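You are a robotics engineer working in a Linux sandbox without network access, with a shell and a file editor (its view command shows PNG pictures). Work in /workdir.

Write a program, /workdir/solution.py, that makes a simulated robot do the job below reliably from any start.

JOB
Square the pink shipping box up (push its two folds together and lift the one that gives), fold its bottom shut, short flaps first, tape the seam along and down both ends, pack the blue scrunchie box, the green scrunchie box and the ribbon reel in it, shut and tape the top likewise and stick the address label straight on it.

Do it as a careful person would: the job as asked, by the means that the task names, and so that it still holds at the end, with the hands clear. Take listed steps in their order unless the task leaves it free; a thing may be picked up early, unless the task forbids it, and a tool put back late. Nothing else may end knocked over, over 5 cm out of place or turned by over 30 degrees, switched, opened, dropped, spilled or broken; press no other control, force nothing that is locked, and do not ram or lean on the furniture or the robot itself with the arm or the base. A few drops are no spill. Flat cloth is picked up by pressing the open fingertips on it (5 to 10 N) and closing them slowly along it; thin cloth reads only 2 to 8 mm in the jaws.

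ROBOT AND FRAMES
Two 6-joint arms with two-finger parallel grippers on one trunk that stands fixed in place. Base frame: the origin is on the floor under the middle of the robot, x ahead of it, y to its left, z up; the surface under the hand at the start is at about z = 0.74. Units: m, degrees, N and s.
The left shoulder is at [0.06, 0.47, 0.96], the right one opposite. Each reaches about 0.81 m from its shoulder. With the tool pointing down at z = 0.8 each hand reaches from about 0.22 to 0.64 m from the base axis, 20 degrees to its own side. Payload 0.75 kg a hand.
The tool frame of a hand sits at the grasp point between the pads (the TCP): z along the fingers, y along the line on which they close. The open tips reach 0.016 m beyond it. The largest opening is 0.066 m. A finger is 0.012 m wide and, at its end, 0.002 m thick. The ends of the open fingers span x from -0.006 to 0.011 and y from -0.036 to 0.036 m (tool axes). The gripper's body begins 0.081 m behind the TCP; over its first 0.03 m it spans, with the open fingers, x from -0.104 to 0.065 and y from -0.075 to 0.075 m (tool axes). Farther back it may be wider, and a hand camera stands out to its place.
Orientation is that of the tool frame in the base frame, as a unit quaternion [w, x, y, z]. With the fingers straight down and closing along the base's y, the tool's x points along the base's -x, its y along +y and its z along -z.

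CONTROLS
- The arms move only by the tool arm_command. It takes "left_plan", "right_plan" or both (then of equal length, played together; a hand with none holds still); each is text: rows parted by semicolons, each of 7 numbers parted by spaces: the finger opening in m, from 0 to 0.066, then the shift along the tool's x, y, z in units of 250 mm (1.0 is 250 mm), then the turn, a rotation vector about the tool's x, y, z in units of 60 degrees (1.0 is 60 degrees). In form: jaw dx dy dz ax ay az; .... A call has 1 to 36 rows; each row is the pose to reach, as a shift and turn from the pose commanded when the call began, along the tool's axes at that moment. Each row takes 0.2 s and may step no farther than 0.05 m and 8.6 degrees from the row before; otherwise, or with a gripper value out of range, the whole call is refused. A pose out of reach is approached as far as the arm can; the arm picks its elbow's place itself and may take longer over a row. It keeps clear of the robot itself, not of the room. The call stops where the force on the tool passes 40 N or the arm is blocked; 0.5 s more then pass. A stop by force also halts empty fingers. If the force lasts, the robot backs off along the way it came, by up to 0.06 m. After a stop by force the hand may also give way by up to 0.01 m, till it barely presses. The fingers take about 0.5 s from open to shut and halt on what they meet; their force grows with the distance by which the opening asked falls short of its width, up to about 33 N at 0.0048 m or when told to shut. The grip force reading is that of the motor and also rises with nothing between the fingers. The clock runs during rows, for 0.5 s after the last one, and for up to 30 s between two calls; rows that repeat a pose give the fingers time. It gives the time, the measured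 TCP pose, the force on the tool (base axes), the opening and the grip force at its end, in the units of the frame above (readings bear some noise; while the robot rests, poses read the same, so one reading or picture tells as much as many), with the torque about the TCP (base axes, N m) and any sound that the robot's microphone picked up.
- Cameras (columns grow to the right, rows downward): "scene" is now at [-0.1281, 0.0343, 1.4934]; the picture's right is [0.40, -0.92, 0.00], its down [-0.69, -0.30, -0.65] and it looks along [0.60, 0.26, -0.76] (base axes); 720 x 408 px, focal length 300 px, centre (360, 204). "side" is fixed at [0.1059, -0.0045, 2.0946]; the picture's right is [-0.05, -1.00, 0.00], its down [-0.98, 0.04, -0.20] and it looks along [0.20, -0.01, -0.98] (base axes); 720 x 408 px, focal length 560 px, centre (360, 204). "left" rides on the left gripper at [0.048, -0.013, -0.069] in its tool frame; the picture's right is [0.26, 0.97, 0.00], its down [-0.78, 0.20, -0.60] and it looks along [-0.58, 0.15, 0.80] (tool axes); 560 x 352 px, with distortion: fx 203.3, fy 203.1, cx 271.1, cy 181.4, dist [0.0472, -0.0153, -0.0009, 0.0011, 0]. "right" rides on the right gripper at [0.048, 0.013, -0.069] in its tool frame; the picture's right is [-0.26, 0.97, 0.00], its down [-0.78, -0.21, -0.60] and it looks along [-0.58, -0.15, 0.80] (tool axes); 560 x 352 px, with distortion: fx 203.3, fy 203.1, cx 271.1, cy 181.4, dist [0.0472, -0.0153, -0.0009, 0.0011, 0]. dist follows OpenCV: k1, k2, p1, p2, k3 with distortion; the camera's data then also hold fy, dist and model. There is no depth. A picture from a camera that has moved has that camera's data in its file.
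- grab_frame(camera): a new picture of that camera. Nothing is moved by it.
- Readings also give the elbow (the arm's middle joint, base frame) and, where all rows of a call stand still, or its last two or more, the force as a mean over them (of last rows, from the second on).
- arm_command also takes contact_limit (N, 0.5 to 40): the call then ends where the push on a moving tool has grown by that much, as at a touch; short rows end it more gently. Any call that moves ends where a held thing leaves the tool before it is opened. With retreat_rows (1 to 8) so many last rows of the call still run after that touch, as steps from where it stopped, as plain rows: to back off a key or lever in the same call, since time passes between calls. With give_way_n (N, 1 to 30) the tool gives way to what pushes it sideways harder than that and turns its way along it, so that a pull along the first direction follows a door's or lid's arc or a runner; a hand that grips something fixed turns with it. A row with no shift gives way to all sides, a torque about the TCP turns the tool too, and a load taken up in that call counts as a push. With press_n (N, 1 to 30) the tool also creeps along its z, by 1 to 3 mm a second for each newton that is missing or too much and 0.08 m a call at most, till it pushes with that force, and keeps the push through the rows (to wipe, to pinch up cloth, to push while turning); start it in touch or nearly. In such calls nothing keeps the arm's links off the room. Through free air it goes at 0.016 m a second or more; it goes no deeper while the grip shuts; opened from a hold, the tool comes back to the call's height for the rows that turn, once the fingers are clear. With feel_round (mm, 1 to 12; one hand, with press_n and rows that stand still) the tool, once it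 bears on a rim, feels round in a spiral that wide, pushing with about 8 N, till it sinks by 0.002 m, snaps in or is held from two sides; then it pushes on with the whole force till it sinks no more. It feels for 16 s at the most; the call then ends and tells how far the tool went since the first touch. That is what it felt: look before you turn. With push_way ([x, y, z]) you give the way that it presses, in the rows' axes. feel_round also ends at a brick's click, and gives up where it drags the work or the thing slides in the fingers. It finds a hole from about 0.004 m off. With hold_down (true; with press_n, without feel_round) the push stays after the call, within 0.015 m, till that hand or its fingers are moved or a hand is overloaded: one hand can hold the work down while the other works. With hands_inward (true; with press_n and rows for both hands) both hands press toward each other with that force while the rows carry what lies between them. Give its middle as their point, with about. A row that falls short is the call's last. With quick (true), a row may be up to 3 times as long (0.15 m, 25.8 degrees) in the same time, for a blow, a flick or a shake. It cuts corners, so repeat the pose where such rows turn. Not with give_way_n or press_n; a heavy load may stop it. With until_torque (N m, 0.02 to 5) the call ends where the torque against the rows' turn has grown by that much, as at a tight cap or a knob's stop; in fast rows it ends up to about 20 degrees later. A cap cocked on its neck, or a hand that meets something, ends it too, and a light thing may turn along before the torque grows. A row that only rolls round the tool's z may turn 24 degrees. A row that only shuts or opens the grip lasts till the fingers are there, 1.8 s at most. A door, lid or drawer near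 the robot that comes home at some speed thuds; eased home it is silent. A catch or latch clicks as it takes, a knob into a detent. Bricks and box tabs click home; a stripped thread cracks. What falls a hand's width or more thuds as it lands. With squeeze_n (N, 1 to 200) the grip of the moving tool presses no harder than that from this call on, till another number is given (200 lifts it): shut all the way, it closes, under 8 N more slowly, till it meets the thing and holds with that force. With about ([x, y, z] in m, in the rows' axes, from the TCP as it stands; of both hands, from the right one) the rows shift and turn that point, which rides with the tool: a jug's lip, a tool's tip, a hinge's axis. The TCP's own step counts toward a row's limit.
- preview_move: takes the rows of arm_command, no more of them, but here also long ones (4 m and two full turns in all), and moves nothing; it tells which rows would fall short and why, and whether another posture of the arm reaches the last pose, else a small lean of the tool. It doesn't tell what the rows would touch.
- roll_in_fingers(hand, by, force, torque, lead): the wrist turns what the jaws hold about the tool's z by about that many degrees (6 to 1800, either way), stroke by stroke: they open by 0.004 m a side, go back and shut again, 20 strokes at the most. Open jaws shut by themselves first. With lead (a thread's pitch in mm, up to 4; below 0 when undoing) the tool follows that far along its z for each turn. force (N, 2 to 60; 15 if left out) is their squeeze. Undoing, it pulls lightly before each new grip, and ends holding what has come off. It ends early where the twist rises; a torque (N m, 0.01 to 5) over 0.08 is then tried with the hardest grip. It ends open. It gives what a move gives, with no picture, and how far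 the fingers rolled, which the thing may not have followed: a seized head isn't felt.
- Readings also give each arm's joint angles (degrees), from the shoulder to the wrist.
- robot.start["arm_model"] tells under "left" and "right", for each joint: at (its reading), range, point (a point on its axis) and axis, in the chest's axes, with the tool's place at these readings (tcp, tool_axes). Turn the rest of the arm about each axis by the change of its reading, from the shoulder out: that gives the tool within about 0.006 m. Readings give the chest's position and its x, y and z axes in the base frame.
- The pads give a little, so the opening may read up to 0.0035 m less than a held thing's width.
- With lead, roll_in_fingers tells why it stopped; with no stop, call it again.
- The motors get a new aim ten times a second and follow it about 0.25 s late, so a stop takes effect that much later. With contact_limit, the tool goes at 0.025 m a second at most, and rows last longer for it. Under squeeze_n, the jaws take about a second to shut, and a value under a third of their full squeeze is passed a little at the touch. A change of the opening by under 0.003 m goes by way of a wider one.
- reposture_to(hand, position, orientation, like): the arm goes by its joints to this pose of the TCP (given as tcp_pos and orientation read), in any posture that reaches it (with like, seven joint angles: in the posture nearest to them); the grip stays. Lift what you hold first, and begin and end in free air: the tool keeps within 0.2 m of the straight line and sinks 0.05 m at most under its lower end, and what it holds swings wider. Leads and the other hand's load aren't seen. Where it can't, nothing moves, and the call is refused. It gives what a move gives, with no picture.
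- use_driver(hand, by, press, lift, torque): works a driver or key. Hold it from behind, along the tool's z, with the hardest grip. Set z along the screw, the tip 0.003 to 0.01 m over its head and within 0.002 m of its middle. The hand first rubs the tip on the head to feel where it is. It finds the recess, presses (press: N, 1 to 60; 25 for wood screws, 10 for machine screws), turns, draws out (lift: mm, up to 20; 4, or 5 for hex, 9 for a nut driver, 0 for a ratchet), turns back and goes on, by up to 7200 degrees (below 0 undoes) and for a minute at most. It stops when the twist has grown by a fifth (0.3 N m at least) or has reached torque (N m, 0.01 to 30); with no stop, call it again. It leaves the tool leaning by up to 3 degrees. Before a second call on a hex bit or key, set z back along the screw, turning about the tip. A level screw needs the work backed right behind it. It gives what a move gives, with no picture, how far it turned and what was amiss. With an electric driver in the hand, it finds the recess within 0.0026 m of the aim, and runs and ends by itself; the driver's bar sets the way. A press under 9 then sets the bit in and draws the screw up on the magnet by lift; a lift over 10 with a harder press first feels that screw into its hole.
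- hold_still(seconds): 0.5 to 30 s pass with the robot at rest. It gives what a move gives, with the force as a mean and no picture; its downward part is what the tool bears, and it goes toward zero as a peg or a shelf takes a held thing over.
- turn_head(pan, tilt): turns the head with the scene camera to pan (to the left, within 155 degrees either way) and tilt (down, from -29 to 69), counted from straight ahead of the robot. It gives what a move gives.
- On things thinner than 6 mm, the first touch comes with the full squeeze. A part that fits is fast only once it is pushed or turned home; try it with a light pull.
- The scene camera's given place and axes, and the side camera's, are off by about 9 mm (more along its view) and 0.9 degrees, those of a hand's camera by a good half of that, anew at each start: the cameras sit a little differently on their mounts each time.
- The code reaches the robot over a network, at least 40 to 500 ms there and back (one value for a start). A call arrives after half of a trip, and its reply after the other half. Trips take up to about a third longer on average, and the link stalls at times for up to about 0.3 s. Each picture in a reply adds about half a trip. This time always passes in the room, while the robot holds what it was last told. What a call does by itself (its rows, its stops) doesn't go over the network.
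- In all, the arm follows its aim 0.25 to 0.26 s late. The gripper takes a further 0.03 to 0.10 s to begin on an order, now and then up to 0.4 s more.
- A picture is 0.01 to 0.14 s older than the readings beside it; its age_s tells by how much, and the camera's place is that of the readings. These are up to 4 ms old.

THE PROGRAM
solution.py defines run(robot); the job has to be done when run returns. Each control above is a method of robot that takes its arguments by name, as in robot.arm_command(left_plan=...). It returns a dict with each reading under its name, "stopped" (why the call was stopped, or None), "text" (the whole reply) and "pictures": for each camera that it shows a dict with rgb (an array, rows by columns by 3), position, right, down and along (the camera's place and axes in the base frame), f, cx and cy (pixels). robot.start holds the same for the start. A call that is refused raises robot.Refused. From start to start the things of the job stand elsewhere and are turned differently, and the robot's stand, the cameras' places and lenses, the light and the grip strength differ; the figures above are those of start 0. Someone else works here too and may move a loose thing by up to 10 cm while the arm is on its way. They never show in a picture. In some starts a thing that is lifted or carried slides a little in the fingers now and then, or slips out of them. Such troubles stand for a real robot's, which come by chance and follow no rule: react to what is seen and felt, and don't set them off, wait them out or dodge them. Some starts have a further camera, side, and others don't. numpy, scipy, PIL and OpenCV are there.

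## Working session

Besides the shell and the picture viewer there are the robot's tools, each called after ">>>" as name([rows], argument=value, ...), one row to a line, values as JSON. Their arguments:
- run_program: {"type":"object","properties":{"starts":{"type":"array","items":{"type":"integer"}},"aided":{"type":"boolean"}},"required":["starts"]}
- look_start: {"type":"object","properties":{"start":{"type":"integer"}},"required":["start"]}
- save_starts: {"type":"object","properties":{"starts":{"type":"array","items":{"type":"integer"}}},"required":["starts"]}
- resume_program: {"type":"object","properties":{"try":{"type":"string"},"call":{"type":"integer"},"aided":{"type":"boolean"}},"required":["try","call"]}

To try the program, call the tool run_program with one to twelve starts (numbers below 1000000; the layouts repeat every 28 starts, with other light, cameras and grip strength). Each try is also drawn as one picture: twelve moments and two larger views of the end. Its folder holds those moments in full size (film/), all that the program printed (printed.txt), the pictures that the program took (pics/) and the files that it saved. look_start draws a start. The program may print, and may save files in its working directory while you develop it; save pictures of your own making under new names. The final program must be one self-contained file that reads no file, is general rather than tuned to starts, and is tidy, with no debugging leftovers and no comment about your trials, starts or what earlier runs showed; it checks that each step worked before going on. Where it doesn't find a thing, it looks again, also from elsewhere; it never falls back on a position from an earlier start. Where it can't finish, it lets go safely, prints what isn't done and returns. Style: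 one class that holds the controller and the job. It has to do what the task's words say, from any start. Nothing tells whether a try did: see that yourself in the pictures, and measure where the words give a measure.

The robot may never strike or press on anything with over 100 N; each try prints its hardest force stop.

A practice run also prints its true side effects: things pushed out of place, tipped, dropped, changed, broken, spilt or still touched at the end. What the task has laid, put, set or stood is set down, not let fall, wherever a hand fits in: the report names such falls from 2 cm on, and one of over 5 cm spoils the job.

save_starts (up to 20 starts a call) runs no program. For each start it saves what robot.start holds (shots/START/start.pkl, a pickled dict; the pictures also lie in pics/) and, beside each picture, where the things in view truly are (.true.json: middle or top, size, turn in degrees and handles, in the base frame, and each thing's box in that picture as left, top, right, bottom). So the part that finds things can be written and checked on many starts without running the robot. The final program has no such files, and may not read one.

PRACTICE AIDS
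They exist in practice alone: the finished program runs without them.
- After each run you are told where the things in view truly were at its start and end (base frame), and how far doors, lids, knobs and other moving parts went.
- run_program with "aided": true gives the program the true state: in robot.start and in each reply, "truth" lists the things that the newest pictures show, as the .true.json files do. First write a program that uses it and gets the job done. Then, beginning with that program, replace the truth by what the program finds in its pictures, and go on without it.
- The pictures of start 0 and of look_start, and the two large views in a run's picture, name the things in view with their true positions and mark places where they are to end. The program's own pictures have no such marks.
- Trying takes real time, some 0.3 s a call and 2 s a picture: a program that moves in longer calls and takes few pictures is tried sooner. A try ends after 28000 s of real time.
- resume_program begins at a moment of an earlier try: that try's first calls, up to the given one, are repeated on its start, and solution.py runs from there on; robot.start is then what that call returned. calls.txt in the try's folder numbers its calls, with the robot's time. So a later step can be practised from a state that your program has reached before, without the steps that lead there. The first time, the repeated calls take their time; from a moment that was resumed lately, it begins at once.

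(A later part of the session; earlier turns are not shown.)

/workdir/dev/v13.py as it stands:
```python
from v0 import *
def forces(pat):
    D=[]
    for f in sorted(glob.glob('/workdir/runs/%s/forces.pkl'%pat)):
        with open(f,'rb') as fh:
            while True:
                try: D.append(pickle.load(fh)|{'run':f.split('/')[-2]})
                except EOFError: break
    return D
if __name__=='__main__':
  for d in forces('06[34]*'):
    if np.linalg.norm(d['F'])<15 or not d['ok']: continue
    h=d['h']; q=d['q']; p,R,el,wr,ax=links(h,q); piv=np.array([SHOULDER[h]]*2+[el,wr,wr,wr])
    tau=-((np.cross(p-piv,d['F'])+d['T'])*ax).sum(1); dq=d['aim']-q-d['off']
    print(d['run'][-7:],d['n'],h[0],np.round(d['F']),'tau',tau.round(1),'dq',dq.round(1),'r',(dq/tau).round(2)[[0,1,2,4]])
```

```bash
cd /workdir/dev; cat p5_open.py e42.py dbg.py; cat dry.py
```

```text
    # ------------------------------------------------------------------ opening the box

    def fold_poses(self, flat, heights, gaps, angle=0.0):
        """Poses of the shut fingers at the flat box's folds, the right one raised on its arc by angle."""
        e, n = heading(flat[2]), heading(flat[2] + 90)
        c, corner = vec(*flat[:2], TABLE), vec(-0.002, 0, 0.016)
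        aside = np.interp(flat[2], (-110, -75), (0.4, 0.1))
        left, right = tool(sin(28) * e - cos(28) * UP + aside * n, x=-e), tool(-UP, x=e)
        arc = SHORT * ((cos(angle) - 1) * e + sin(angle) * UP)
        return ((c - (0.18 + gaps[0]) * e + (0.0052 + heights[0]) * UP - left @ corner, left),
                (c + (0.18 + gaps[1]) * e + arc + heights[1] * UP - right @ corner, right))

    def flap_grip(self, place, slant):
        """Pose of the right hand on the upper near flap of the opened box, as it lies, and the pose before that."""
        e, n = heading(place[2]), heading(place[2] + 90)
        p = vec(*place[:2], TABLE + 0.008) + SHORT * (cos(place[3]) * e + sin(place[3]) * UP) - 0.105 * n
        R = tool(cos(28) * heading(place[2] + 90 + slant) - sin(28) * UP, y=UP)
        return (p - 0.036 / cos(slant) * heading(place[2] + 90 + slant) + 0.003 * UP, R), (p, R)

    def flap_slant(self, place):
        """The room for the right hand at the opened box's flap, and the best slant to come in at."""
        return max((min(self.fits("right", self.flap_grip(place, slant), jaw=0.055, ignore=("flat box", "table")), 0.02)
                    - 1e-4 * abs(slant - 58), slant) for slant in (58, 50, 42))

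    def room_to_open(self, flat):
        """The least room that the hands have to open the flat box at this place and to take it up."""
        poses = zip(HANDS, *(self.fold_poses(flat, (0, 0), (gap, gap)) for gap in (0.012, -0.008)))
        room = min(self.fits(hand, way, jaw=0, ignore=("flat box", "table"), stretch=0.57) for hand, *way in poses)
        front = flat[:2] - 0.075 * heading(flat[2])[:2]
        return room if room < 0.01 else min(room, self.flap_slant(vec(*front, flat[2], 27))[0])

    def flat_gap(self, flat):
        """How far the flat box at this place keeps from other things and from the table's ends."""
        rim = [(u, v, 0.0) for u in np.linspace(-0.18, 0.18, 19) for v in np.linspace(-0.123, 0.123, 13)]
        rim = vec(*flat[:2], 0.75) + np.array(rim) @ rz(flat[2]).T
        gaps = [gap_to(wall, rim).min() for name, walls in self.walls.items() if name not in ("flat box", "table") for wall in walls]
        return min(*gaps, self.leaflet + 0.01 - rim[:, 0].max(), flat[0] - self.edges[0] - 0.09)

    def pressing(self, hand, lean, flat, height):
        """Pose of shut fingers over that hand's end of the flat box."""
        along, top = (-0.15, 0.7473) if hand == "left" else (0.06, 0.7535)
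        spot = vec(*flat[:2], top + height + 0.0055 * sin(lean)) + along * heading(flat[2])
        home = unit((SHOULDER[hand] - spot) * (1, 1, 0))
        R = tool(-cos(lean) * UP - sin(lean) * home, x=home)
        return spot - R @ TIP, R, 0.0

    def flat_goal(self, yaws):
        """Where to slide the flat box so that both hands can work on it."""
        flat = self.things["flat box"]
        least = min(self.flat_gap(flat), 0.008)

        def merit(goal):
            gaps = [self.flat_gap(flat + part * (goal - flat)) - least for part in (0.3, 0.6)]
            crowding = min(self.flat_gap(goal) - 0.012, 0) + 0.5 * min(*gaps, 0)
            room = np.clip(self.room_to_open(goal), -0.05, 0.02) if crowding > -0.02 else -0.05
            return room + crowding - np.linalg.norm((goal - FLAT_PLACE) * (0.05, 0.05, 0.0004))

        return max((vec(*goal) for goal in product(np.arange(0.35, 0.45, 0.015), np.arange(-0.26, -0.05, 0.015), yaws)), key=merit)

    def slide_flat(self, leans, goal):
        """Slides the flat box under the fingertips of the hands whose leans are given."""
        def poses(*steps):
            flat = self.things["flat box"]
            return {h: [self.pressing(h, lean, flat + part * (goal - flat), height) for part, height in steps] for h, lean in leans.items()}

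        self.jaw.update(dict.fromkeys(leans, 0.0))
        self.travel(**{h: self.posture(h, *way[0][:2]) for h, way in poses((0, 0.05)).items()})
        self.look_at_flat(leans)
        self.go(**poses((0, 0.012), (0, -0.004), (0.33, -0.004), (0.67, -0.004), (1, -0.004), (1, 0.05)), speed=0.055)
        self.put_on_map("flat box", goal)
        self.look_at_flat(leans)

    def look_at_flat(self, hands):
        """Measures the flat box with these hands' cameras; it has to be about where it is thought to be."""
        was = self.things["flat box"]
        views = [self.look(hand) for hand in hands]
        place, _, agree = fit([(view, *THINGS["flat box"][4][0]) for view in views], was, (0.01, 0.01, 3), (24, 12, 6, 3, 2))
        if agree.mean() < 0.3 or np.linalg.norm(place[:2] - was[:2]) > 0.03:
            raise Failed("the flat box is no longer where it was")
        self.put_on_map("flat box", place)

    def place_flat(self):
        """Slides the flat box to where it is opened."""
        for _ in range(4):
            flat = self.things["flat box"]
            goal = self.flat_goal(FLAT_PLACE[2] + vec(0, -7, 7))
            if abs(flat[2] - goal[2]) < 6 and self.room_to_open(flat) > min(0.012, self.room_to_open(goal) - 0.004):
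                return
            leans = [lean for lean in (10, 20, 30, 40) if self.fits(
                "left", [self.pressing("left", lean, place, 0) for place in (flat, goal)], jaw=0, ignore=("flat box", "table")) > 0.004]
            if leans:
                self.slide_flat({"left": leans[0], "right": 0}, goal)
            else:
                self.slide_flat({"right": 0}, self.flat_goal([flat[2]]))

    def tip(self, hand):
        p, R = self.here(hand)
        return p + R @ TIP

    def open_flat(self, push):
        """Pushes the flat box's folds together with this force and lifts the one that gives. True if it gave."""
        flat = self.things["flat box"]
        self.jaw.update(left=0.0, right=0.0)
        self.travel(**{h: self.posture(h, *pose) for h, pose in zip(HANDS, self.fold_poses(flat, (0.05, 0.05), (0.01, 0.01)))})
        self.look_at_flat(HANDS)
        flat = self.things["flat box"]
        e = heading(flat[2])
        self.both([self.fold_poses(flat, (height, height), (0.009, 0.009)) for height in (0.015, -0.005)], speed=0.04)
        level = vec(*(self.short(hand)[2] - 0.005 for hand in HANDS))

        def poses(gaps, push, angle=0.0, heights=(-0.001, 0.005)):
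            left, right = self.fold_poses(flat, level + heights, gaps, angle)
            return (*left, 0.0, push * e), (*right, 0.0, -push * e)

        def span():
            return np.linalg.norm(self.tip("left") - self.tip("right"))

        self.both([poses((0.007, 0.007), 0, heights=(0.002, 0.005)), poses((-0.003, 0.007), 0), poses((-0.003, 0.001), 0),
                   poses((-0.003, 0.001), push)], speed=0.03)
        self.note("pushed %s %.1f" % (f1(1e3 * level), 1e3 * span()))
        before = span()
        pushed = self.both([poses((-0.003, 0.001), push, angle) for angle in (3, 6, 9, 12)], speed=0.02)
        self.note("half %.1f" % (1e3 * (before - span())))
        pushed = pushed and self.both([poses((-0.003, 0.001), push, angle) for angle in (16, 20, 24)], speed=0.02)
        self.note("lifted %.1f" % (1e3 * (before - span())))
        gave = pushed and -self.short("right") @ e < 0.012 and span() < before - 0.004
        if gave:
            self.both([poses((-0.003, 0.001), 8, angle) for angle in (33, 48, 60, 68)], speed=0.1)
            self.wait(4)
            self.note("raised")
            p = self.aim("right")[0]
            self.go(left=(None, None, None, FREE), right=[(p + 0.016 * e + 0.006 * UP, None, None, FREE), (p + 0.06 * e + 0.06 * UP,)], speed=0.05)
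            self.shift("left", 0.1 * UP - 0.015 * e)
        else:
            self.both([poses((-0.003, 0.001), 0), poses((0.009, 0.009), 0, heights=(0.004, 0.006)), poses((0.009, 0.009), 0, heights=(0.06, 0.06))], speed=0.06)
        return gave

    def stand_up(self, lying):
        """Takes the opened box by a bottom flap and stands it on its top flaps. Gives its place and skew."""
        slant = self.flap_slant(lying)[1]
        before, _ = self.flap_grip(lying, slant)
        self.jaw["right"] = 0.055
        self.travel(right=self.posture("right", before[0] + 0.06 * UP, before[1]))
        lying = self.see_box(lying_carton, lying, (0.01, 0.01, 3, 3), ("scene", "right"))
        before, (p, R) = self.flap_grip(lying, slant)
        self.go(right=[before, (p, R)], speed=0.06)
        self.note("at flap")
        if not self.clasp("right", 0.0003, 0.007):
            self.go(right=[(None, None, 0.055)] * 2 + [before], speed=0.06)
            raise Failed("the fingers missed the bottom flap")
        self.note("flap w%.1f" % (1e3 * self.width("right")))
        place = vec(*STANDING_PLACE, lying[3])
        e, n = heading(place[2]), heading(place[2] + 90)
        down = vec(*place[:2], TABLE + 0.226) + SHORT / 2 * heading(place[2] + place[3])
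        hanging = tool(-cos(slant) * UP - sin(slant) * e, y=n)
        self.carry("right", "box", [(p + 0.1 * UP,), (p + 0.16 * UP,), (down + 0.035 * UP, hanging)], speed=0.1, turn=25)
        self.note("hanging")
        self.carry("right", "box", [(down - 0.002 * UP,)], speed=0.04)
        self.note("down")
        self.go(right=[(None, None, 0.03)] * 2 + [(down - 0.06 * hanging[:, 2],), (down - 0.06 * hanging[:, 2] + 0.05 * UP,)], speed=0.08)
        return place
def main(robot):
    s=begin(robot)
    s.last=s.robot.turn_head(pan=-5,tilt=52)
    s.park(*HANDS); s.take_stock(); s.calibrate(); s.take_stock(); s.err(); s.save('a')
    s.clear_table(); s.save('b')
    s.place_flat(); s.save('c')
    for push in(18,22):
        if s.open_flat(push): break
    else: return
    s.save('d'); flat=s.things.pop('flat box'); s.walls['flat box']=[(*flat,0.36,0.246,0.82)]
    s.park(*HANDS)
    lying=vec(*(flat[:2]-0.075*heading(flat[2])[:2]),flat[2],27)
    lying=s.see_box(lying_carton,lying,(0.015,0.015,4,8)); s.save('e')
    place=s.stand_up(lying); s.walls['flat box']=[(*place[:3],0.35,0.1,0.99)]; s.save('f')
    s.park('right')
    place=s.see_box(lambda x:standing_carton(x,False),place,(0.015,0.015,5,5)); s.save('g')


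import pickle, time, os, builtins
_LOG=[]
def log(*a):
    if not _LOG: _LOG.append(open('log.txt','w'))
    builtins.print(*a,file=_LOG[0],flush=True)
def f3(v): return '['+' '.join('%.3f'%x for x in v)+']'
def f1(v): return '['+' '.join('%.1f'%x for x in v)+']'
def f0(v): return '['+' '.join('%.0f'%x for x in v)+']'
class Counted:
    def __init__(s,r,n=0): s._r=r; s.n=n; s.start=r.start; s.Refused=r.Refused; s.truth=r.start.get('truth'); s.known={}; s.take(s.truth,0)
    def take(s,truth,t):
        for x in truth or []:
            k=x['name']
            if k=='scrunchie box':
                near=[n for n in s.known if n.startswith(k)]; 
                if len(near)<2 and all(np.linalg.norm(vec(*s.known[n]['centre'])-x['centre'])>0.02 for n in near): k+=str(len(near))
                else: k=min(near,key=lambda n:np.linalg.norm(vec(*s.known[n]['centre'])-x['centre']))
            s.known[k]=x|{'t':t}
    def __getattr__(s,k):
        f=getattr(s._r,k)
        def g(**kw):
            s.n+=1
            try: o=f(**kw); s.reply=o
            except s.Refused as ex: log('#%d REFUSED'%s.n,k,str(ex)[:200]); raise
            if 'truth' in o: s.truth=o['truth']; s.take(s.truth,o.get('t'))
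            return o
        return g
class Dev(Packer):
    verbose=False
    def send(s,rows,options):
        ok=Packer.send(s,rows,options); s.trace(rows[0],ok)
        with open('forces.pkl','ab') as f:
            for h in rows[0]: pickle.dump(dict(n=s.robot.n,h=h,ok=ok,sent=s.sent[h],q=s.read_joints(h),aim=s.joints[h],off=s.offset[h],way=s.way[h],F=s.last[h+'_wrist_force'],T=s.last[h+'_torque'],w=s.width(h),carried=s.carried[h]),f)
        return ok
    def trace(s,hs,ok=True):
        r=s.last
        extra=[l for l in r['text'].split('\n') if l and not l.startswith(('t:','left_','right_','chest','head','left joints','right joints','truth','stops so far'))]
        for h in hs if s.verbose or not ok else ():
            p,R=s.aim(h); p2,R2=s.here(h)
            log('#%d t%.0f'%(s.robot.n,r['t']),h[0],f3(p),'e',f1((p2-p)*1e3),f1(turn_of(R2@R.T)),'F',f0(r[h+'_wrist_force']),'w%.1f'%(1e3*r[h+'_gripper_width']),'q',f0(s.read_joints(h)))
        if extra: log('   #%d >>'%s.robot.n,' | '.join(extra)[:200])
    def look(s,camera):
        v=Packer.look(s,camera)
        pickle.dump(dict(name=camera,pic=s.robot.reply['pictures'][camera],joints=v.joints,error=s.error[camera].copy(),grey=v.grey,truth=s.robot.truth,known=s.robot.known,t=s.last['t'],things=dict(s.things),box=s.box,tools={h:s.here(h) for h in HANDS}),open('view_%03d_%s.pkl'%(s.robot.n,camera),'wb'))
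        return v
    def snap(s,*cams):
        for c in cams: r=s.robot.grab_frame(camera=c)
    def T(s,name):
        l=[t for t in s.robot.truth or [] if t['name']==name]; return l[0] if l else None
    def info(s,tag='',cam=None):
        if cam: s.snap(cam)
        o=[]
        for t in s.robot.truth or []:
            n=t['name']
            if n=='pink shipping box': o.append('BOX %s yaw %s tilt %s'%(f3(t['centre']),t['yaw'],t['tilt']))
            elif n.startswith('pink') and 'now' in t: o.append('%s=%g'%(n.split()[3][0].upper()+n.split()[4][0],t['now']+0.0)) if abs(t['now'])>0.15 and n[-9:] not in('back wall','ight wall') else None
        log('   #%d'%s.robot.n,tag,' '.join(sorted(o,key=lambda x:(len(x)<12,x[1],x))))
    def note(s,tag):
        s.info('%s t%.0f short %s %s'%(tag,s.last['t'],f0(s.short('left')*1e3),f0(s.short('right')*1e3)))
    def save(s,name):
        log('== checkpoint',name,'call',s.robot.n)
        pickle.dump((s.robot.n,{k:v for k,v in s.__dict__.items() if k not in('robot','last')}|{'_truth':s.robot.truth,'_known':s.robot.known}),open('ck_%s.pkl'%name,'wb'))
    def err(s,*names):
        K=s.robot.known; o=[]
        for n in names or s.things:
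            p=s.things[n]
            c=[t for k,t in K.items() if k.startswith({'flat box':'pink shipping box','reel':'ribbon reel','gun':'red tape gun','label':'address label'}.get(n,'scrunchie box')) and (n!='flat box' or k=='pink shipping box')]
            if not c: continue
            t=min(c,key=lambda t:np.linalg.norm(vec(*t['centre'][:2])-p[:2])); q=vec(*t['centre'][:2])+(0.075*heading(t['yaw'])[:2] if n=='flat box' else 0)
            o.append('%s %s %.1f'%(n,f0(1e3*(p[:2]-q)),0 if n=='reel' else wrap(p[2]-t['yaw'],180)))
        log('   ERR',' | '.join(o))
    def remove(s,name,*a):
        log('remove',name,f3(s.things[name]),a[0],a[1][1:],f3(a[2]),'t%.0f'%s.last['t']); Packer.remove(s,name,*a)
    def confirm(s,name,view):
        ok=Packer.confirm(s,name,view); ok or log('confirm',name,ok); return ok
    def see_box(s,shape,guess,spread,cameras=('scene',)):
        V=[]; lk=s.look; s.look=lambda c:V.append(lk(c)) or V[-1]
        try: x=Packer.see_box(s,shape,guess,spread,cameras)
        finally: del s.look
        _,sd,ag=fit([(v,pink,shape) for v in V],x,spread,(2,))
        s.info('box %s %s ag %s'%(f3(x[:2]),f1(x[2:]),f0(ag*100))); return x
    def look_at_flat(s,hands):
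        Packer.look_at_flat(s,hands); s.verbose and s.err('flat box')
def begin(robot,ck=None):
    s=Dev(Counted(robot))
    if ck:
        n,d=pickle.load(open('/workdir/runs/%s/ck_%s.pkl'%ck,'rb')); s.robot.n=n; s.__dict__.update(d); s.robot.known=d['_known']|s.robot.known
    return s

DRY=bool(os.environ.get('DRY'))
if DRY:
    Dev.look_at_flat=lambda s,h:None; Dev.see_box=lambda s,sh,g,*a:vec(*g); Dev.calibrate=lambda s:None; Dev.confirm=lambda s,n,v:True
    Dev.clasp=lambda s,h,a,b:s.grip(h,0) or True
    _of=Packer.open_flat
    def _dry_open(s,*a):
        k=[0]; t=s.tip
        def tip(h): k[0]+=1; return t(h)*(1-0.02*k[0])
        s.tip=tip; _of(s,*a); del s.tip; return True
    Dev.open_flat=_dry_open

def run(robot):
    import traceback
    try: main(robot)
    except Exception as ex:
        if DRY: raise
        log('CRASH',repr(ex),' < '.join('%s:%d'%(f.name,f.lineno) for f in traceback.extract_tb(ex.__traceback__)[::-1]))
"""dry.py START [RUN CK]: runs ../solution.py on an ideal robot (frozen pictures and truth), to catch errors"""
import sys,pickle,runpy,os,numpy as np,json,glob
from scipy.spatial.transform import Rotation
os.environ['DRY']='1'; os.makedirs('/workdir/tmp/dry',exist_ok=True); os.chdir('/workdir/tmp/dry'); G=runpy.run_path('/workdir/solution.py')
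S=pickle.load(open('/workdir/shots/%d/start.pkl'%(int(sys.argv[1])%28),'rb')); H=G['HANDS']
sys.path.insert(0,'/workdir/dev'); from layouts import things
class M:
    class Refused(Exception): pass
    def __init__(s):
        s.off={h:np.zeros(6) for h in H}; s.t=0; s.truth=things(int(sys.argv[1])%28); s.pics=S['pictures']
        s.q={h:np.delete(S[h+'_joint angles'],2) for h in H}; s.pose={h:G['forward'](h,s.q[h]) for h in H}; s.jaw={h:0.066 for h in H}
        if len(sys.argv)>2:
            n,d=pickle.load(open('/workdir/runs/%s/ck_%s.pkl'%tuple(sys.argv[2:4]),'rb'))
            s.pose=dict(d['sent']); s.q={h:d['joints'][h].copy() for h in H}; s.jaw=dict(d['jaw']); s.truth=d['_truth']
            f=[x for x in sorted(glob.glob('/workdir/runs/%s/view_*_scene.pkl'%sys.argv[2])) if int(x[-13:-10])<=n+3]
            if f: s.pics=dict(s.pics,scene=pickle.load(open(f[-1],'rb'))['pic'])
        s.start=s.rep()
    def rep(s):
        r={'t':s.t,'stopped':None,'text':'','truth':s.truth}
        for h in H:
            p,R=s.pose[h]; q=G['inverse'](h,p,R,s.q[h])
            if q is None: print('ROBOT CANNOT REACH',h,p); q=s.q[h]
            s.q[h]=q; q=q+G['SAG']*G['joint_loads'](h,q); p,R=G['forward'](h,q); x,y,z,w=Rotation.from_matrix(R).as_quat()
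            r.update({h+'_tcp_pos':list(p),h+'_orientation':[w,x,y,z],h+'_joint angles':list(np.insert(q,2,0)),h+'_gripper_width':max(s.jaw[h],float(os.environ.get('W',0))),h+'_wrist_force':[0,0,0],h+'_grip_force':0,h+'_torque':[0,0,0]})
        return r
    def grab_frame(s,camera): return {'pictures':{camera:s.pics.get(camera,s.pics['scene'])},'text':'','stopped':None,'truth':s.truth}
    def arm_command(s,left_plan=None,right_plan=None,**k):
        for h,pl in(('left',left_plan),('right',right_plan)):
            if not pl: continue
            p,R=s.pose[h]; rows=np.array([[float(x) for x in r.split()] for r in pl.split(';')])
            for r in rows:
                s.pose[h]=(p+R@r[1:4]*0.25,R@G['turned'](r[4:]*60)); s.jaw[h]=r[0]; q=s.q[h]; s.rep()
                if np.abs(s.q[h]-q).max()>25: print('JOINT JUMP',h,q.round(),s.q[h].round())
        s.t+=0.2*len(rows)+0.5; return s.rep()
    def reposture_to(s,hand,position,orientation,like):
        w,x,y,z=orientation; s.pose[hand]=(np.array(position),Rotation.from_quat([x,y,z,w]).as_matrix()); s.q[hand]=np.delete(like,2); s.t+=2; return s.rep()
    def __getattr__(s,k): return lambda **kw:s.rep()
m=M(); G['run'](m); print('dry ok, t %.0f'%m.t)
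```

>>> run_program(starts=[0,7,18,20,27], aided=true)

```text
start 0: the program ran to its end; ended at 167 s after 65 calls; force stops 0; side effects: order box back bottom is still touched; picture: runs/065_start0/film.png
truly, at the start (base frame, m): pink shipping box middle [0.386, -0.09, 0.742], turned -88.0 degrees; scrunchie box middle [0.313, 0.212, 0.757], turned 85.0 degrees; pink shipping box inside top [0.344, -0.091, 0.818], turned -88.0 degrees; scrunchie box middle [0.499, 0.237, 0.757], turned 128.0 degrees; ribbon reel middle [0.44, 0.104, 0.753], turned -57.0 degrees; address label middle [0.59, 0.163, 0.816], turned -96.0 degrees; pink shipping box left bottom flap middle [0.302, -0.063, 0.748], turned to 0.0 degrees (shut 90.0, open 0.0); pink shipping box left wall middle [0.385, -0.06, 0.748], turned to 2.0 degrees (shut 90.0, open 0.0); pink shipping box front bottom flap middle [0.299, -0.093, 0.742], turned to 0.0 degrees (shut 90.0, open 0.0); pink shipping box left top flap middle [0.467, -0.057, 0.748], turned to 0.0 degrees (shut 90.0, open 0.0); pink shipping box front top flap middle [0.472, -0.087, 0.742], turned to 0.0 degrees (shut 90.0, open 0.0); pink shipping box back wall middle [0.391, -0.239, 0.751], turned to 178.0 degrees (shut 90.0, open 0.0); pink shipping box back bottom flap middle [0.305, -0.243, 0.751], turned to 0.0 degrees (shut 90.0, open 0.0); pink shipping box back top flap middle [0.477, -0.236, 0.751], turned to 0.0 degrees (shut 90.0, open 0.0); label feeder middle [0.643, 0.157, 0.777], turned -96.0 degrees
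truly, at the end (base frame, m): pink shipping box middle [0.327, -0.064, 0.898], turned -76.0 degrees; scrunchie box middle [0.313, 0.212, 0.757], turned 85.0 degrees; pink shipping box inside top [0.401, -0.049, 0.942], turned -76.0 degrees; scrunchie box middle [0.499, 0.237, 0.757], turned 128.0 degrees; ribbon reel middle [0.44, 0.104, 0.753], turned -57.0 degrees; address label middle [0.59, 0.163, 0.816], turned -96.0 degrees; pink shipping box back bottom flap middle [0.424, -0.188, 0.975], turned to -1.7 degrees (shut 90.0, open 0.0); pink shipping box right bottom flap middle [0.397, -0.233, 0.967], turned to -1.5 degrees (shut 90.0, open 0.0); pink shipping box back wall middle [0.423, -0.181, 0.889], turned to 155.9 degrees (shut 90.0, open 0.0); pink shipping box right wall middle [0.398, -0.225, 0.885], turned to 24.1 degrees (shut 90.0, open 0.0); pink shipping box front bottom flap middle [0.327, -0.071, 0.984], turned to 0.2 degrees (shut 90.0, open 0.0); pink shipping box left bottom flap middle [0.351, -0.027, 0.984], turned to 0.0 degrees (shut 90.0, open 0.0); pink shipping box back top flap middle [0.423, -0.174, 0.803], turned to 0.0 degrees (shut 90.0, open 0.0); pink shipping box right top flap middle [0.398, -0.218, 0.803], turned to 0.0 degrees (shut 90.0, open 0.0); pink shipping box left wall middle [0.351, -0.02, 0.902], turned to 24.1 degrees (shut 90.0, open 0.0); pink shipping box front top flap middle [0.328, -0.056, 0.812], turned to 1.4 degrees (shut 90.0, open 0.0)
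truly, parts that move: pink shipping box left bottom flap turns from 90 (shut) to 0 (open) degrees: 0 at the start, 0 to 0 on the way, 0 at the end; pink shipping box left wall turns from 90 (shut) to 0 (open) degrees: 2 at the start, 2 to 74.4 on the way, 24.1 at the end; pink shipping box front bottom flap turns from 90 (shut) to 0 (open) degrees: 0 at the start, 0 to 0.2 on the way, 0.2 at the end; pink shipping box left top flap turns from 90 (shut) to 0 (open) degrees: 0 at the start, -0.7 to 0 on the way, -0.7 at the end; pink shipping box front top flap turns from 90 (shut) to 0 (open) degrees: 0 at the start, 0 to 1.4 on the way, 1.4 at the end; pink shipping box back wall turns from 90 (shut) to 0 (open) degrees: 178 at the start, 105.6 to 178 on the way, 155.9 at the end; pink shipping box back bottom flap turns from 90 (shut) to 0 (open) degrees: 0 at the start, -9.3 to 0 on the way, -1.7 at the end; pink shipping box back top flap turns from 90 (shut) to 0 (open) degrees: 0 at the start, 0 to 0 on the way, 0 at the end

start 7: the program ran to its end; ended at 192 s after 87 calls; force stops 0; side effects: none; picture: runs/065_start7/film.png
truly, at the start (base frame, m): scrunchie box middle [0.411, 0.084, 0.757], turned 122.0 degrees; pink shipping box inside top [0.255, -0.14, 0.818], turned -57.0 degrees; scrunchie box middle [0.391, 0.218, 0.757], turned 23.0 degrees; ribbon reel middle [0.492, -0.051, 0.753], turned -53.0 degrees; address label middle [0.537, 0.216, 0.816], turned -115.0 degrees; pink shipping box left wall middle [0.273, -0.091, 0.748], turned to 2.0 degrees (shut 90.0, open 0.0); pink shipping box left top flap middle [0.342, -0.046, 0.748], turned to 0.0 degrees (shut 90.0, open 0.0); pink shipping box front top flap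 middle [0.362, -0.069, 0.742], turned to 0.0 degrees (shut 90.0, open 0.0); pink shipping box back wall middle [0.373, -0.242, 0.751], turned to 178.0 degrees (shut 90.0, open 0.0); pink shipping box left bottom flap middle [0.205, -0.137, 0.748], turned to 0.0 degrees (shut 90.0, open 0.0); pink shipping box back top flap middle [0.445, -0.194, 0.751], turned to 0.0 degrees (shut 90.0, open 0.0); pink shipping box front bottom flap middle [0.218, -0.164, 0.742], turned to 0.0 degrees (shut 90.0, open 0.0); pink shipping box back bottom flap middle [0.301, -0.289, 0.751], turned to 0.0 degrees (shut 90.0, open 0.0); label feeder middle [0.585, 0.193, 0.777], turned -115.0 degrees; red tape gun middle [0.383, -0.422, 0.769], turned 8.0 degrees; shipping box leaflet middle [0.7, -0.174, 0.873], turned -92.0 degrees
truly, at the end (base frame, m): pink shipping box middle [0.389, -0.054, 0.742], turned -74.0 degrees; scrunchie box middle [0.277, 0.216, 0.757], turned 90.0 degrees; pink shipping box inside top [0.348, -0.065, 0.818], turned -74.0 degrees; scrunchie box middle [0.391, 0.218, 0.757], turned 23.0 degrees; ribbon reel middle [0.253, 0.122, 0.753], turned -113.0 degrees; address label middle [0.537, 0.216, 0.816], turned -115.0 degrees; pink shipping box right wall middle [0.438, -0.227, 0.744], turned to 2.0 degrees (shut 90.0, open 0.0); pink shipping box left wall middle [0.38, -0.025, 0.748], turned to 2.0 degrees (shut 90.0, open 0.0); pink shipping box back wall middle [0.43, -0.198, 0.751], turned to 178.0 degrees (shut 90.0, open 0.0); red tape gun middle [0.384, -0.423, 0.769], turned 7.0 degrees; pink shipping box right bottom flap middle [0.358, -0.249, 0.744], turned to 0.0 degrees (shut 90.0, open 0.0); pink shipping box right top flap middle [0.517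, -0.204, 0.744], turned to 0.0 degrees (shut 90.0, open 0.0); pink shipping box left top flap middle [0.46, -0.002, 0.748], turned to 0.0 degrees (shut 90.0, open 0.0); pink shipping box left bottom flap middle [0.301, -0.047, 0.748], turned to 0.0 degrees (shut 90.0, open 0.0); pink shipping box back bottom flap middle [0.346, -0.221, 0.751], turned to -0.0 degrees (shut 90.0, open 0.0); pink shipping box back top flap middle [0.513, -0.174, 0.751], turned to 0.0 degrees (shut 90.0, open 0.0)
truly, parts that move: pink shipping box left wall turns from 90 (shut) to 0 (open) degrees: 2 at the start, 2 to 2.1 on the way, 2 at the end; pink shipping box left top flap turns from 90 (shut) to 0 (open) degrees: 0 at the start, 0 to 0 on the way, 0 at the end; pink shipping box front top flap turns from 90 (shut) to 0 (open) degrees: 0 at the start, 0 to 0.1 on the way, 0.1 at the end; pink shipping box back wall turns from 90 (shut) to 0 (open) degrees: 178 at the start, 178 to 178 on the way, 178 at the end; pink shipping box left bottom flap turns from 90 (shut) to 0 (open) degrees: 0 at the start, 0 to 0 on the way, 0 at the end; pink shipping box back top flap turns from 90 (shut) to 0 (open) degrees: 0 at the start, 0 to 0 on the way, 0 at the end; pink shipping box front bottom flap turns from 90 (shut) to 0 (open) degrees: 0 at the start, 0 to 0.1 on the way, 0.1 at the end; pink shipping box back bottom flap turns from 90 (shut) to 0 (open) degrees: 0 at the start, 0 to 0 on the way, -0 at the end

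start 18: the program ran to its end; ended at 188 s after 89 calls; force stops 0; side effects: none; picture: runs/065_start18/film.png
truly, at the start (base frame, m): pink shipping box middle [0.321, -0.165, 0.742], turned -78.0 degrees; scrunchie box middle [0.304, 0.035, 0.757], turned 113.0 degrees; pink shipping box inside top [0.28, -0.174, 0.818], turned -78.0 degrees; scrunchie box middle [0.353, 0.165, 0.757], turned -82.0 degrees; ribbon reel middle [0.48, -0.039, 0.753], turned 158.0 degrees; address label middle [0.465, 0.149, 0.816], turned -88.0 degrees; label feeder middle [0.518, 0.151, 0.777], turned -88.0 degrees; pink shipping box left top flap middle [0.395, -0.118, 0.748], turned to 0.0 degrees (shut 90.0, open 0.0); pink shipping box left wall middle [0.315, -0.135, 0.748], turned to 2.0 degrees (shut 90.0, open 0.0); pink shipping box left bottom flap middle [0.234, -0.153, 0.748], turned to 0.0 degrees (shut 90.0, open 0.0); pink shipping box front bottom flap middle [0.237, -0.183, 0.742], turned to 0.0 degrees (shut 90.0, open 0.0); pink shipping box front top flap middle [0.406, -0.146, 0.742], turned to 0.0 degrees (shut 90.0, open 0.0); pink shipping box back wall middle [0.354, -0.311, 0.751], turned to 178.0 degrees (shut 90.0, open 0.0); pink shipping box back bottom flap middle [0.269, -0.33, 0.751], turned to 0.0 degrees (shut 90.0, open 0.0); pink shipping box back top flap middle [0.438, -0.293, 0.751], turned to 0.0 degrees (shut 90.0, open 0.0); shipping box leaflet middle [0.665, -0.226, 0.873], turned -84.0 degrees
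truly, at the end (base frame, m): pink shipping box middle [0.349, -0.093, 0.742], turned -84.0 degrees; scrunchie box middle [0.278, 0.174, 0.757], turned 89.0 degrees; pink shipping box inside top [0.307, -0.098, 0.818], turned -84.0 degrees; scrunchie box middle [0.353, 0.165, 0.757], turned -82.0 degrees; ribbon reel middle [0.253, 0.079, 0.753], turned 68.0 degrees; address label middle [0.465, 0.149, 0.816], turned -88.0 degrees; pink shipping box right wall middle [0.367, -0.272, 0.744], turned to 2.0 degrees (shut 90.0, open 0.0); pink shipping box left wall middle [0.345, -0.063, 0.748], turned to 2.0 degrees (shut 90.0, open 0.0); pink shipping box back wall middle [0.364, -0.242, 0.751], turned to 178.0 degrees (shut 90.0, open 0.0); pink shipping box right bottom flap middle [0.285, -0.281, 0.744], turned to -0.0 degrees (shut 90.0, open 0.0); pink shipping box right top flap middle [0.449, -0.264, 0.744], turned to -0.0 degrees (shut 90.0, open 0.0); pink shipping box left bottom flap middle [0.263, -0.072, 0.748], turned to 0.0 degrees (shut 90.0, open 0.0); pink shipping box left top flap middle [0.427, -0.055, 0.748], turned to 0.0 degrees (shut 90.0, open 0.0); pink shipping box back bottom flap middle [0.278, -0.251, 0.751], turned to 0.0 degrees (shut 90.0, open 0.0); pink shipping box back top flap middle [0.45, -0.233, 0.751], turned to 0.0 degrees (shut 90.0, open 0.0); pink shipping box front bottom flap middle [0.263, -0.102, 0.742], turned to 0.1 degrees (shut 90.0, open 0.0)
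truly, parts that move: pink shipping box left top flap turns from 90 (shut) to 0 (open) degrees: 0 at the start, 0 to 0 on the way, 0 at the end; pink shipping box left wall turns from 90 (shut) to 0 (open) degrees: 2 at the start, 2 to 2.1 on the way, 2 at the end; pink shipping box left bottom flap turns from 90 (shut) to 0 (open) degrees: 0 at the start, 0 to 0 on the way, 0 at the end; pink shipping box front bottom flap turns from 90 (shut) to 0 (open) degrees: 0 at the start, 0 to 0.1 on the way, 0.1 at the end; pink shipping box front top flap turns from 90 (shut) to 0 (open) degrees: 0 at the start, 0 to 0.1 on the way, 0.1 at the end; pink shipping box back wall turns from 90 (shut) to 0 (open) degrees: 178 at the start, 178 to 178 on the way, 178 at the end; pink shipping box back bottom flap turns from 90 (shut) to 0 (open) degrees: 0 at the start, 0 to 0 on the way, 0 at the end; pink shipping box back top flap turns from 90 (shut) to 0 (open) degrees: 0 at the start, 0 to 0 on the way, 0 at the end

start 20: the program ran to its end; ended at 198 s after 79 calls; force stops 0; side effects: none; picture: runs/065_start20/film.png
truly, at the start (base frame, m): pink shipping box middle [0.353, -0.116, 0.742], turned -65.0 degrees; scrunchie box middle [0.513, 0.283, 0.757], turned 178.0 degrees; pink shipping box inside top [0.315, -0.134, 0.818], turned -65.0 degrees; scrunchie box middle [0.328, 0.097, 0.757], turned 159.0 degrees; ribbon reel middle [0.3, 0.257, 0.753], turned -58.0 degrees; address label middle [0.489, 0.17, 0.816], turned -93.0 degrees; pink shipping box left bottom flap middle [0.265, -0.123, 0.748], turned to 0.0 degrees (shut 90.0, open 0.0); label feeder middle [0.542, 0.167, 0.777], turned -93.0 degrees; pink shipping box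 left wall middle [0.34, -0.089, 0.748], turned to 2.0 degrees (shut 90.0, open 0.0); pink shipping box front bottom flap middle [0.275, -0.152, 0.742], turned to 0.0 degrees (shut 90.0, open 0.0); pink shipping box left top flap middle [0.415, -0.054, 0.748], turned to 0.0 degrees (shut 90.0, open 0.0); pink shipping box front top flap middle [0.431, -0.079, 0.742], turned to 0.0 degrees (shut 90.0, open 0.0); pink shipping box back bottom flap middle [0.338, -0.288, 0.751], turned to 0.0 degrees (shut 90.0, open 0.0); pink shipping box back wall middle [0.416, -0.252, 0.751], turned to 178.0 degrees (shut 90.0, open 0.0); pink shipping box back top flap middle [0.495, -0.215, 0.751], turned to 0.0 degrees (shut 90.0, open 0.0)
truly, at the end (base frame, m): pink shipping box middle [0.362, -0.092, 0.742], turned -71.0 degrees; scrunchie box middle [0.332, 0.181, 0.757], turned -179.0 degrees; pink shipping box inside top [0.322, -0.106, 0.818], turned -71.0 degrees; scrunchie box middle [0.391, 0.09, 0.757], turned 160.0 degrees; ribbon reel middle [0.3, 0.257, 0.753], turned -58.0 degrees; address label middle [0.489, 0.17, 0.816], turned -93.0 degrees; red tape gun middle [0.398, -0.442, 0.769], turned 15.0 degrees; pink shipping box right wall middle [0.421, -0.262, 0.744], turned to 2.0 degrees (shut 90.0, open 0.0); pink shipping box left wall middle [0.352, -0.063, 0.748], turned to 2.0 degrees (shut 90.0, open 0.0); pink shipping box back wall middle [0.411, -0.233, 0.751], turned to 178.0 degrees (shut 90.0, open 0.0); pink shipping box right bottom flap middle [0.343, -0.289, 0.744], turned to -0.0 degrees (shut 90.0, open 0.0); pink shipping box right top flap middle [0.499, -0.235, 0.744], turned to -0.0 degrees (shut 90.0, open 0.0); pink shipping box left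 bottom flap middle [0.274, -0.09, 0.748], turned to 0.0 degrees (shut 90.0, open 0.0); pink shipping box left top flap middle [0.43, -0.036, 0.748], turned to 0.0 degrees (shut 90.0, open 0.0); pink shipping box back bottom flap middle [0.33, -0.262, 0.751], turned to 0.0 degrees (shut 90.0, open 0.0); pink shipping box back top flap middle [0.493, -0.205, 0.751], turned to 0.0 degrees (shut 90.0, open 0.0)
truly, parts that move: pink shipping box left bottom flap turns from 90 (shut) to 0 (open) degrees: 0 at the start, 0 to 0 on the way, 0 at the end; pink shipping box left wall turns from 90 (shut) to 0 (open) degrees: 2 at the start, 2 to 2.1 on the way, 2 at the end; pink shipping box front bottom flap turns from 90 (shut) to 0 (open) degrees: 0 at the start, 0 to 0.1 on the way, 0.1 at the end; pink shipping box left top flap turns from 90 (shut) to 0 (open) degrees: 0 at the start, 0 to 0 on the way, 0 at the end; pink shipping box front top flap turns from 90 (shut) to 0 (open) degrees: 0 at the start, 0 to 0.1 on the way, 0.1 at the end; pink shipping box back bottom flap turns from 90 (shut) to 0 (open) degrees: 0 at the start, 0 to 0 on the way, 0 at the end; pink shipping box back wall turns from 90 (shut) to 0 (open) degrees: 178 at the start, 178 to 178 on the way, 178 at the end; pink shipping box back top flap turns from 90 (shut) to 0 (open) degrees: 0 at the start, 0 to 0 on the way, 0 at the end

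start 27: the program ran to its end; ended at 159 s after 64 calls; force stops 0; side effects: none; picture: runs/065_start27/film.png
truly, at the start (base frame, m): pink shipping box middle [0.448, -0.245, 0.742], turned -94.0 degrees; scrunchie box middle [0.343, 0.133, 0.757], turned -89.0 degrees; pink shipping box inside top [0.406, -0.243, 0.818], turned -94.0 degrees; scrunchie box middle [0.441, -0.047, 0.757], turned 168.0 degrees; ribbon reel middle [0.466, 0.077, 0.753], turned 94.0 degrees; address label middle [0.58, 0.032, 0.816], turned -90.0 degrees; pink shipping box left bottom flap middle [0.367, -0.21, 0.748], turned to 0.0 degrees (shut 90.0, open 0.0); pink shipping box front bottom flap middle [0.362, -0.24, 0.742], turned to 0.0 degrees (shut 90.0, open 0.0); pink shipping box left wall middle [0.45, -0.215, 0.748], turned to 2.0 degrees (shut 90.0, open 0.0); pink shipping box back bottom flap middle [0.352, -0.39, 0.751], turned to 0.0 degrees (shut 90.0, open 0.0); pink shipping box back wall middle [0.438, -0.395, 0.751], turned to 178.0 degrees (shut 90.0, open 0.0); pink shipping box left top flap middle [0.532, -0.221, 0.748], turned to 0.0 degrees (shut 90.0, open 0.0); label feeder middle [0.633, 0.032, 0.777], turned -90.0 degrees; pink shipping box front top flap middle [0.534, -0.251, 0.742], turned to 0.0 degrees (shut 90.0, open 0.0); pink shipping box back top flap middle [0.525, -0.4, 0.751], turned to 0.0 degrees (shut 90.0, open 0.0)
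truly, at the end (base frame, m): pink shipping box middle [0.426, -0.164, 0.742], turned -81.0 degrees; scrunchie box middle [0.343, 0.133, 0.757], turned -89.0 degrees; pink shipping box inside top [0.385, -0.17, 0.818], turned -81.0 degrees; scrunchie box middle [0.271, 0.122, 0.757], turned 89.0 degrees; ribbon reel middle [0.438, 0.148, 0.753], turned -147.0 degrees; address label middle [0.58, 0.032, 0.816], turned -90.0 degrees; pink shipping box back wall middle [0.449, -0.312, 0.751], turned to 178.0 degrees (shut 90.0, open 0.0); pink shipping box back bottom flap middle [0.364, -0.325, 0.751], turned to 0.0 degrees (shut 90.0, open 0.0); pink shipping box back top flap middle [0.535, -0.298, 0.751], turned to 0.0 degrees (shut 90.0, open 0.0); pink shipping box left wall middle [0.421, -0.134, 0.748], turned to 2.0 degrees (shut 90.0, open 0.0); pink shipping box front bottom flap middle [0.341, -0.177, 0.742], turned to 0.0 degrees (shut 90.0, open 0.0); pink shipping box front top flap middle [0.511, -0.15, 0.742], turned to 0.0 degrees (shut 90.0, open 0.0); pink shipping box left bottom flap middle [0.34, -0.147, 0.748], turned to 0.0 degrees (shut 90.0, open 0.0); pink shipping box left top flap middle [0.503, -0.121, 0.748], turned to 0.0 degrees (shut 90.0, open 0.0); label feeder middle [0.633, 0.032, 0.777], turned -90.0 degrees; shipping box leaflet middle [0.766, -0.288, 0.873], turned -90.0 degrees
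truly, parts that move: pink shipping box left bottom flap turns from 90 (shut) to 0 (open) degrees: 0 at the start, 0 to 0 on the way, 0 at the end; pink shipping box front bottom flap turns from 90 (shut) to 0 (open) degrees: 0 at the start, 0 to 0 on the way, 0 at the end; pink shipping box left wall turns from 90 (shut) to 0 (open) degrees: 2 at the start, 2 to 2 on the way, 2 at the end; pink shipping box back bottom flap turns from 90 (shut) to 0 (open) degrees: 0 at the start, 0 to 0 on the way, 0 at the end; pink shipping box back wall turns from 90 (shut) to 0 (open) degrees: 178 at the start, 178 to 178 on the way, 178 at the end; pink shipping box left top flap turns from 90 (shut) to 0 (open) degrees: 0 at the start, 0 to 0 on the way, 0 at the end; pink shipping box front top flap turns from 90 (shut) to 0 (open) degrees: 0 at the start, 0 to 0 on the way, 0 at the end; pink shipping box back top flap turns from 90 (shut) to 0 (open) degrees: 0 at the start, 0 to 0 on the way, 0 at the end
```

```bash
cd /workdir; for s in 0 7 18 20 27; do echo "--- $s"; cut -c1-200 runs/065_start$s/log.txt; done; cat dev/fl.py
```

```text
--- 0
   ERR flat box [5 6] 0.7 | blue box [6 5] 1.3 | green box [6 5] -0.3 | reel [4 4] 0.0 | gun [9 8] 2.9 | label [4 6] -89.2
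== checkpoint a call 39
== checkpoint b call 39
== checkpoint c call 45
   #50 pushed [0.5 0.4] 371.2 t130 short [3 -0 1] [2 -3 2] BOX [0.362 -0.088 0.743] yaw -81.0 tilt 0 Lw=2.9
   #51 half 2.4 t132 short [3 -1 1] [2 -3 -0] BOX [0.362 -0.089 0.743] yaw -81.0 tilt 1 Lw=13.9
   #52 lifted 10.2 t134 short [3 -1 1] [3 -0 4] BOX [0.363 -0.089 0.743] yaw -81.0 tilt 1 Lw=28
   #54 raised t142 short [3 -3 1] [-1 5 3] BOX [0.362 -0.093 0.744] yaw -81.0 tilt 1 Lw=74.4
== checkpoint d call 56
   #58 box [0.368 -0.091] [-80.3 26.2] ag [97] BOX [0.362 -0.095 0.742] yaw -81.0 tilt 0
== checkpoint e call 58
   #61 box [0.366 -0.089] [-80.5 26.9] ag [89 77] BOX [0.362 -0.095 0.742] yaw -81.0 tilt 0 Lw=26.7
   #62 at flap t158 short [1 -0 0] [0 -2 1] BOX [0.364 -0.094 0.742] yaw -80.0 tilt 0 Lw=27
   #64 flap w6.8 t161 short [0 -0 0] [4 2 5] BOX [0.360 -0.077 0.766] yaw -77.0 tilt 14 Bb=-9.3 Fb=0.2 Rb=-2.9 Ft=0.4 Lw=2
CRASH Failed('the box did not stay in the right hand, or it met something') carry:1025 < stand_up:1209 < main:1493 < run:1476
--- 7
   ERR flat box [-2 -0] 0.0 | blue box [1 -2] -1.7 | green box [2 -1] -0.8 | reel [-3 -1] 0.0 | gun [0 -1] 1.9 | label [-0 -4] -89.9
== checkpoint a call 41
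remove blue box [0.412 0.082 120.345] left ((30, 0.023), 0) [0.276 0.214 90.000] t94
remove reel [0.489 -0.052 0.000] left ((30, 0.023), 0) [0.252 0.118 0.000] t119
== checkpoint b call 61
== checkpoint c call 71
   #76 pushed [1.1 -0.2] 368.4 t169 short [2 -3 4] [3 -3 2] BOX [0.387 -0.051 0.742] yaw -74.0 tilt 0 Lw=2
   #77 half 0.9 t172 short [2 -3 4] [3 -4 1] BOX [0.387 -0.050 0.751] yaw -74.0 tilt 5 Lw=2
   #78 lifted 1.3 t174 short [2 -3 4] [5 -8 3] BOX [0.388 -0.049 0.760] yaw -74.0 tilt 10 Lw=2.1
   #84 pushed [1.0 0.1] 370.3 t184 short [2 -2 4] [2 -4 1] BOX [0.389 -0.054 0.742] yaw -74.0 tilt 0 Lw=2
   #85 half 1.0 t186 short [2 -2 4] [3 -5 0] BOX [0.389 -0.053 0.751] yaw -74.0 tilt 5 Lw=2
   #86 lifted 1.6 t189 short [2 -2 4] [6 -9 3] BOX [0.389 -0.052 0.760] yaw -74.0 tilt 10 Lw=2.1
--- 18
   ERR flat box [-1 3] 0.5 | blue box [0 3] -0.7 | green box [0 3] 0.8 | reel [-3 3] 0.0 | gun [2 3] 1.7 | label [-1 3] 89.9
== checkpoint a call 41
remove blue box [0.304 0.038 112.321] left ((30, 0.023), 0) [0.276 0.178 90.000] t96
remove reel [0.477 -0.036 0.000] left ((30, 0.023), 0) [0.252 0.082 0.000] t119
== checkpoint b call 61
== checkpoint c call 73
   #78 pushed [-0.3 -0.3] 369.1 t165 short [3 -3 4] [1 -4 1] BOX [0.347 -0.093 0.742] yaw -84.0 tilt 0 Lw=2
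   #79 half 2.6 t167 short [3 -4 5] [1 -5 -1] BOX [0.347 -0.093 0.751] yaw -84.0 tilt 5 Lw=2
   #80 lifted 3.7 t170 short [4 -4 4] [3 -9 1] BOX [0.347 -0.092 0.760] yaw -84.0 tilt 10 Lw=2.1
   #86 pushed [-0.2 -0.3] 363.6 t180 short [2 -6 7] [2 -2 0] BOX [0.349 -0.095 0.742] yaw -84.0 tilt 0 Lw=2
   #87 half 1.6 t182 short [3 -6 7] [1 -3 -0] BOX [0.348 -0.094 0.751] yaw -84.0 tilt 5 Lw=2
   #88 lifted 2.6 t184 short [3 -6 7] [3 -7 2] BOX [0.349 -0.093 0.760] yaw -84.0 tilt 10 Lw=2.1
--- 20
   ERR flat box [-2 -2] -0.3 | blue box [4 -8] 0.1 | green box [4 -2] -0.0 | reel [4 -4] 0.0 | gun [-2 -1] 2.6 | label [2 -5] 88.9
== checkpoint a call 41
remove blue box [0.517 0.275 -1.871] left ((0, 0), 7) [0.332 0.178 0.000] t118
== checkpoint b call 51
== checkpoint c call 63
   #68 pushed [-0.1 -1.1] 368.8 t174 short [2 -4 5] [1 -5 -0] BOX [0.360 -0.089 0.742] yaw -71.0 tilt 0 Lw=2
   #69 half 1.1 t176 short [2 -4 5] [2 -5 1] BOX [0.360 -0.089 0.751] yaw -71.0 tilt 5 Lw=2
   #70 lifted 1.7 t178 short [2 -3 5] [5 -9 2] BOX [0.360 -0.088 0.760] yaw -71.0 tilt 10 Lw=2.1
   #76 pushed [-0.3 -1.0] 367.3 t190 short [2 -4 6] [1 -4 0] BOX [0.362 -0.092 0.742] yaw -71.0 tilt 0 Lw=2
   #77 half 1.4 t192 short [2 -5 6] [1 -5 0] BOX [0.362 -0.092 0.751] yaw -71.0 tilt 5 Lw=2.1
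   #78 lifted 2.2 t195 short [2 -5 6] [4 -9 2] BOX [0.362 -0.091 0.760] yaw -71.0 tilt 10 Lw=2.1
--- 27
   ERR flat box [-3 -7] 0.2 | blue box [4 -5] -0.4 | green box [1 -7] -1.0 | reel [1 -8] 0.0 | gun [-2 -8] 1.1 | label [-1 -9] -89.6
== checkpoint a call 40
remove green box [0.442 -0.054 166.972] left ((30, 0.023), 7) [0.272 0.118 90.000] t100
remove reel [0.467 0.069 0.000] left ((30, 0.023), 0) [0.440 0.142 0.000] t127
== checkpoint b call 60
CRASH Failed('the flat box is no longer where it was') look_at_flat:1132 < look_at_flat:1456 < slide_flat:1124 < place_flat:1147 < main:1485 < run:1476
"""fl.py RUN FROM TO : hands' records of these calls"""
from v13 import *
for d in forces(sys.argv[1]):
    if int(sys.argv[2])<=d['n']<=int(sys.argv[3]):
        h=d['h']; p,R=forward(h,d['aim']); p2,R2=forward(h,d['q']+d['off'])
        print(d['n'],h[0],'ok' if d['ok'] else 'STOP',(1e3*p).round(),'e',(1e3*(p2-p)).round(),turn_of(R2@R.T).round(),'F',np.round(d['F']),'w%.1f'%(1e3*d['w']),'z',R[:,2].round(2))
```

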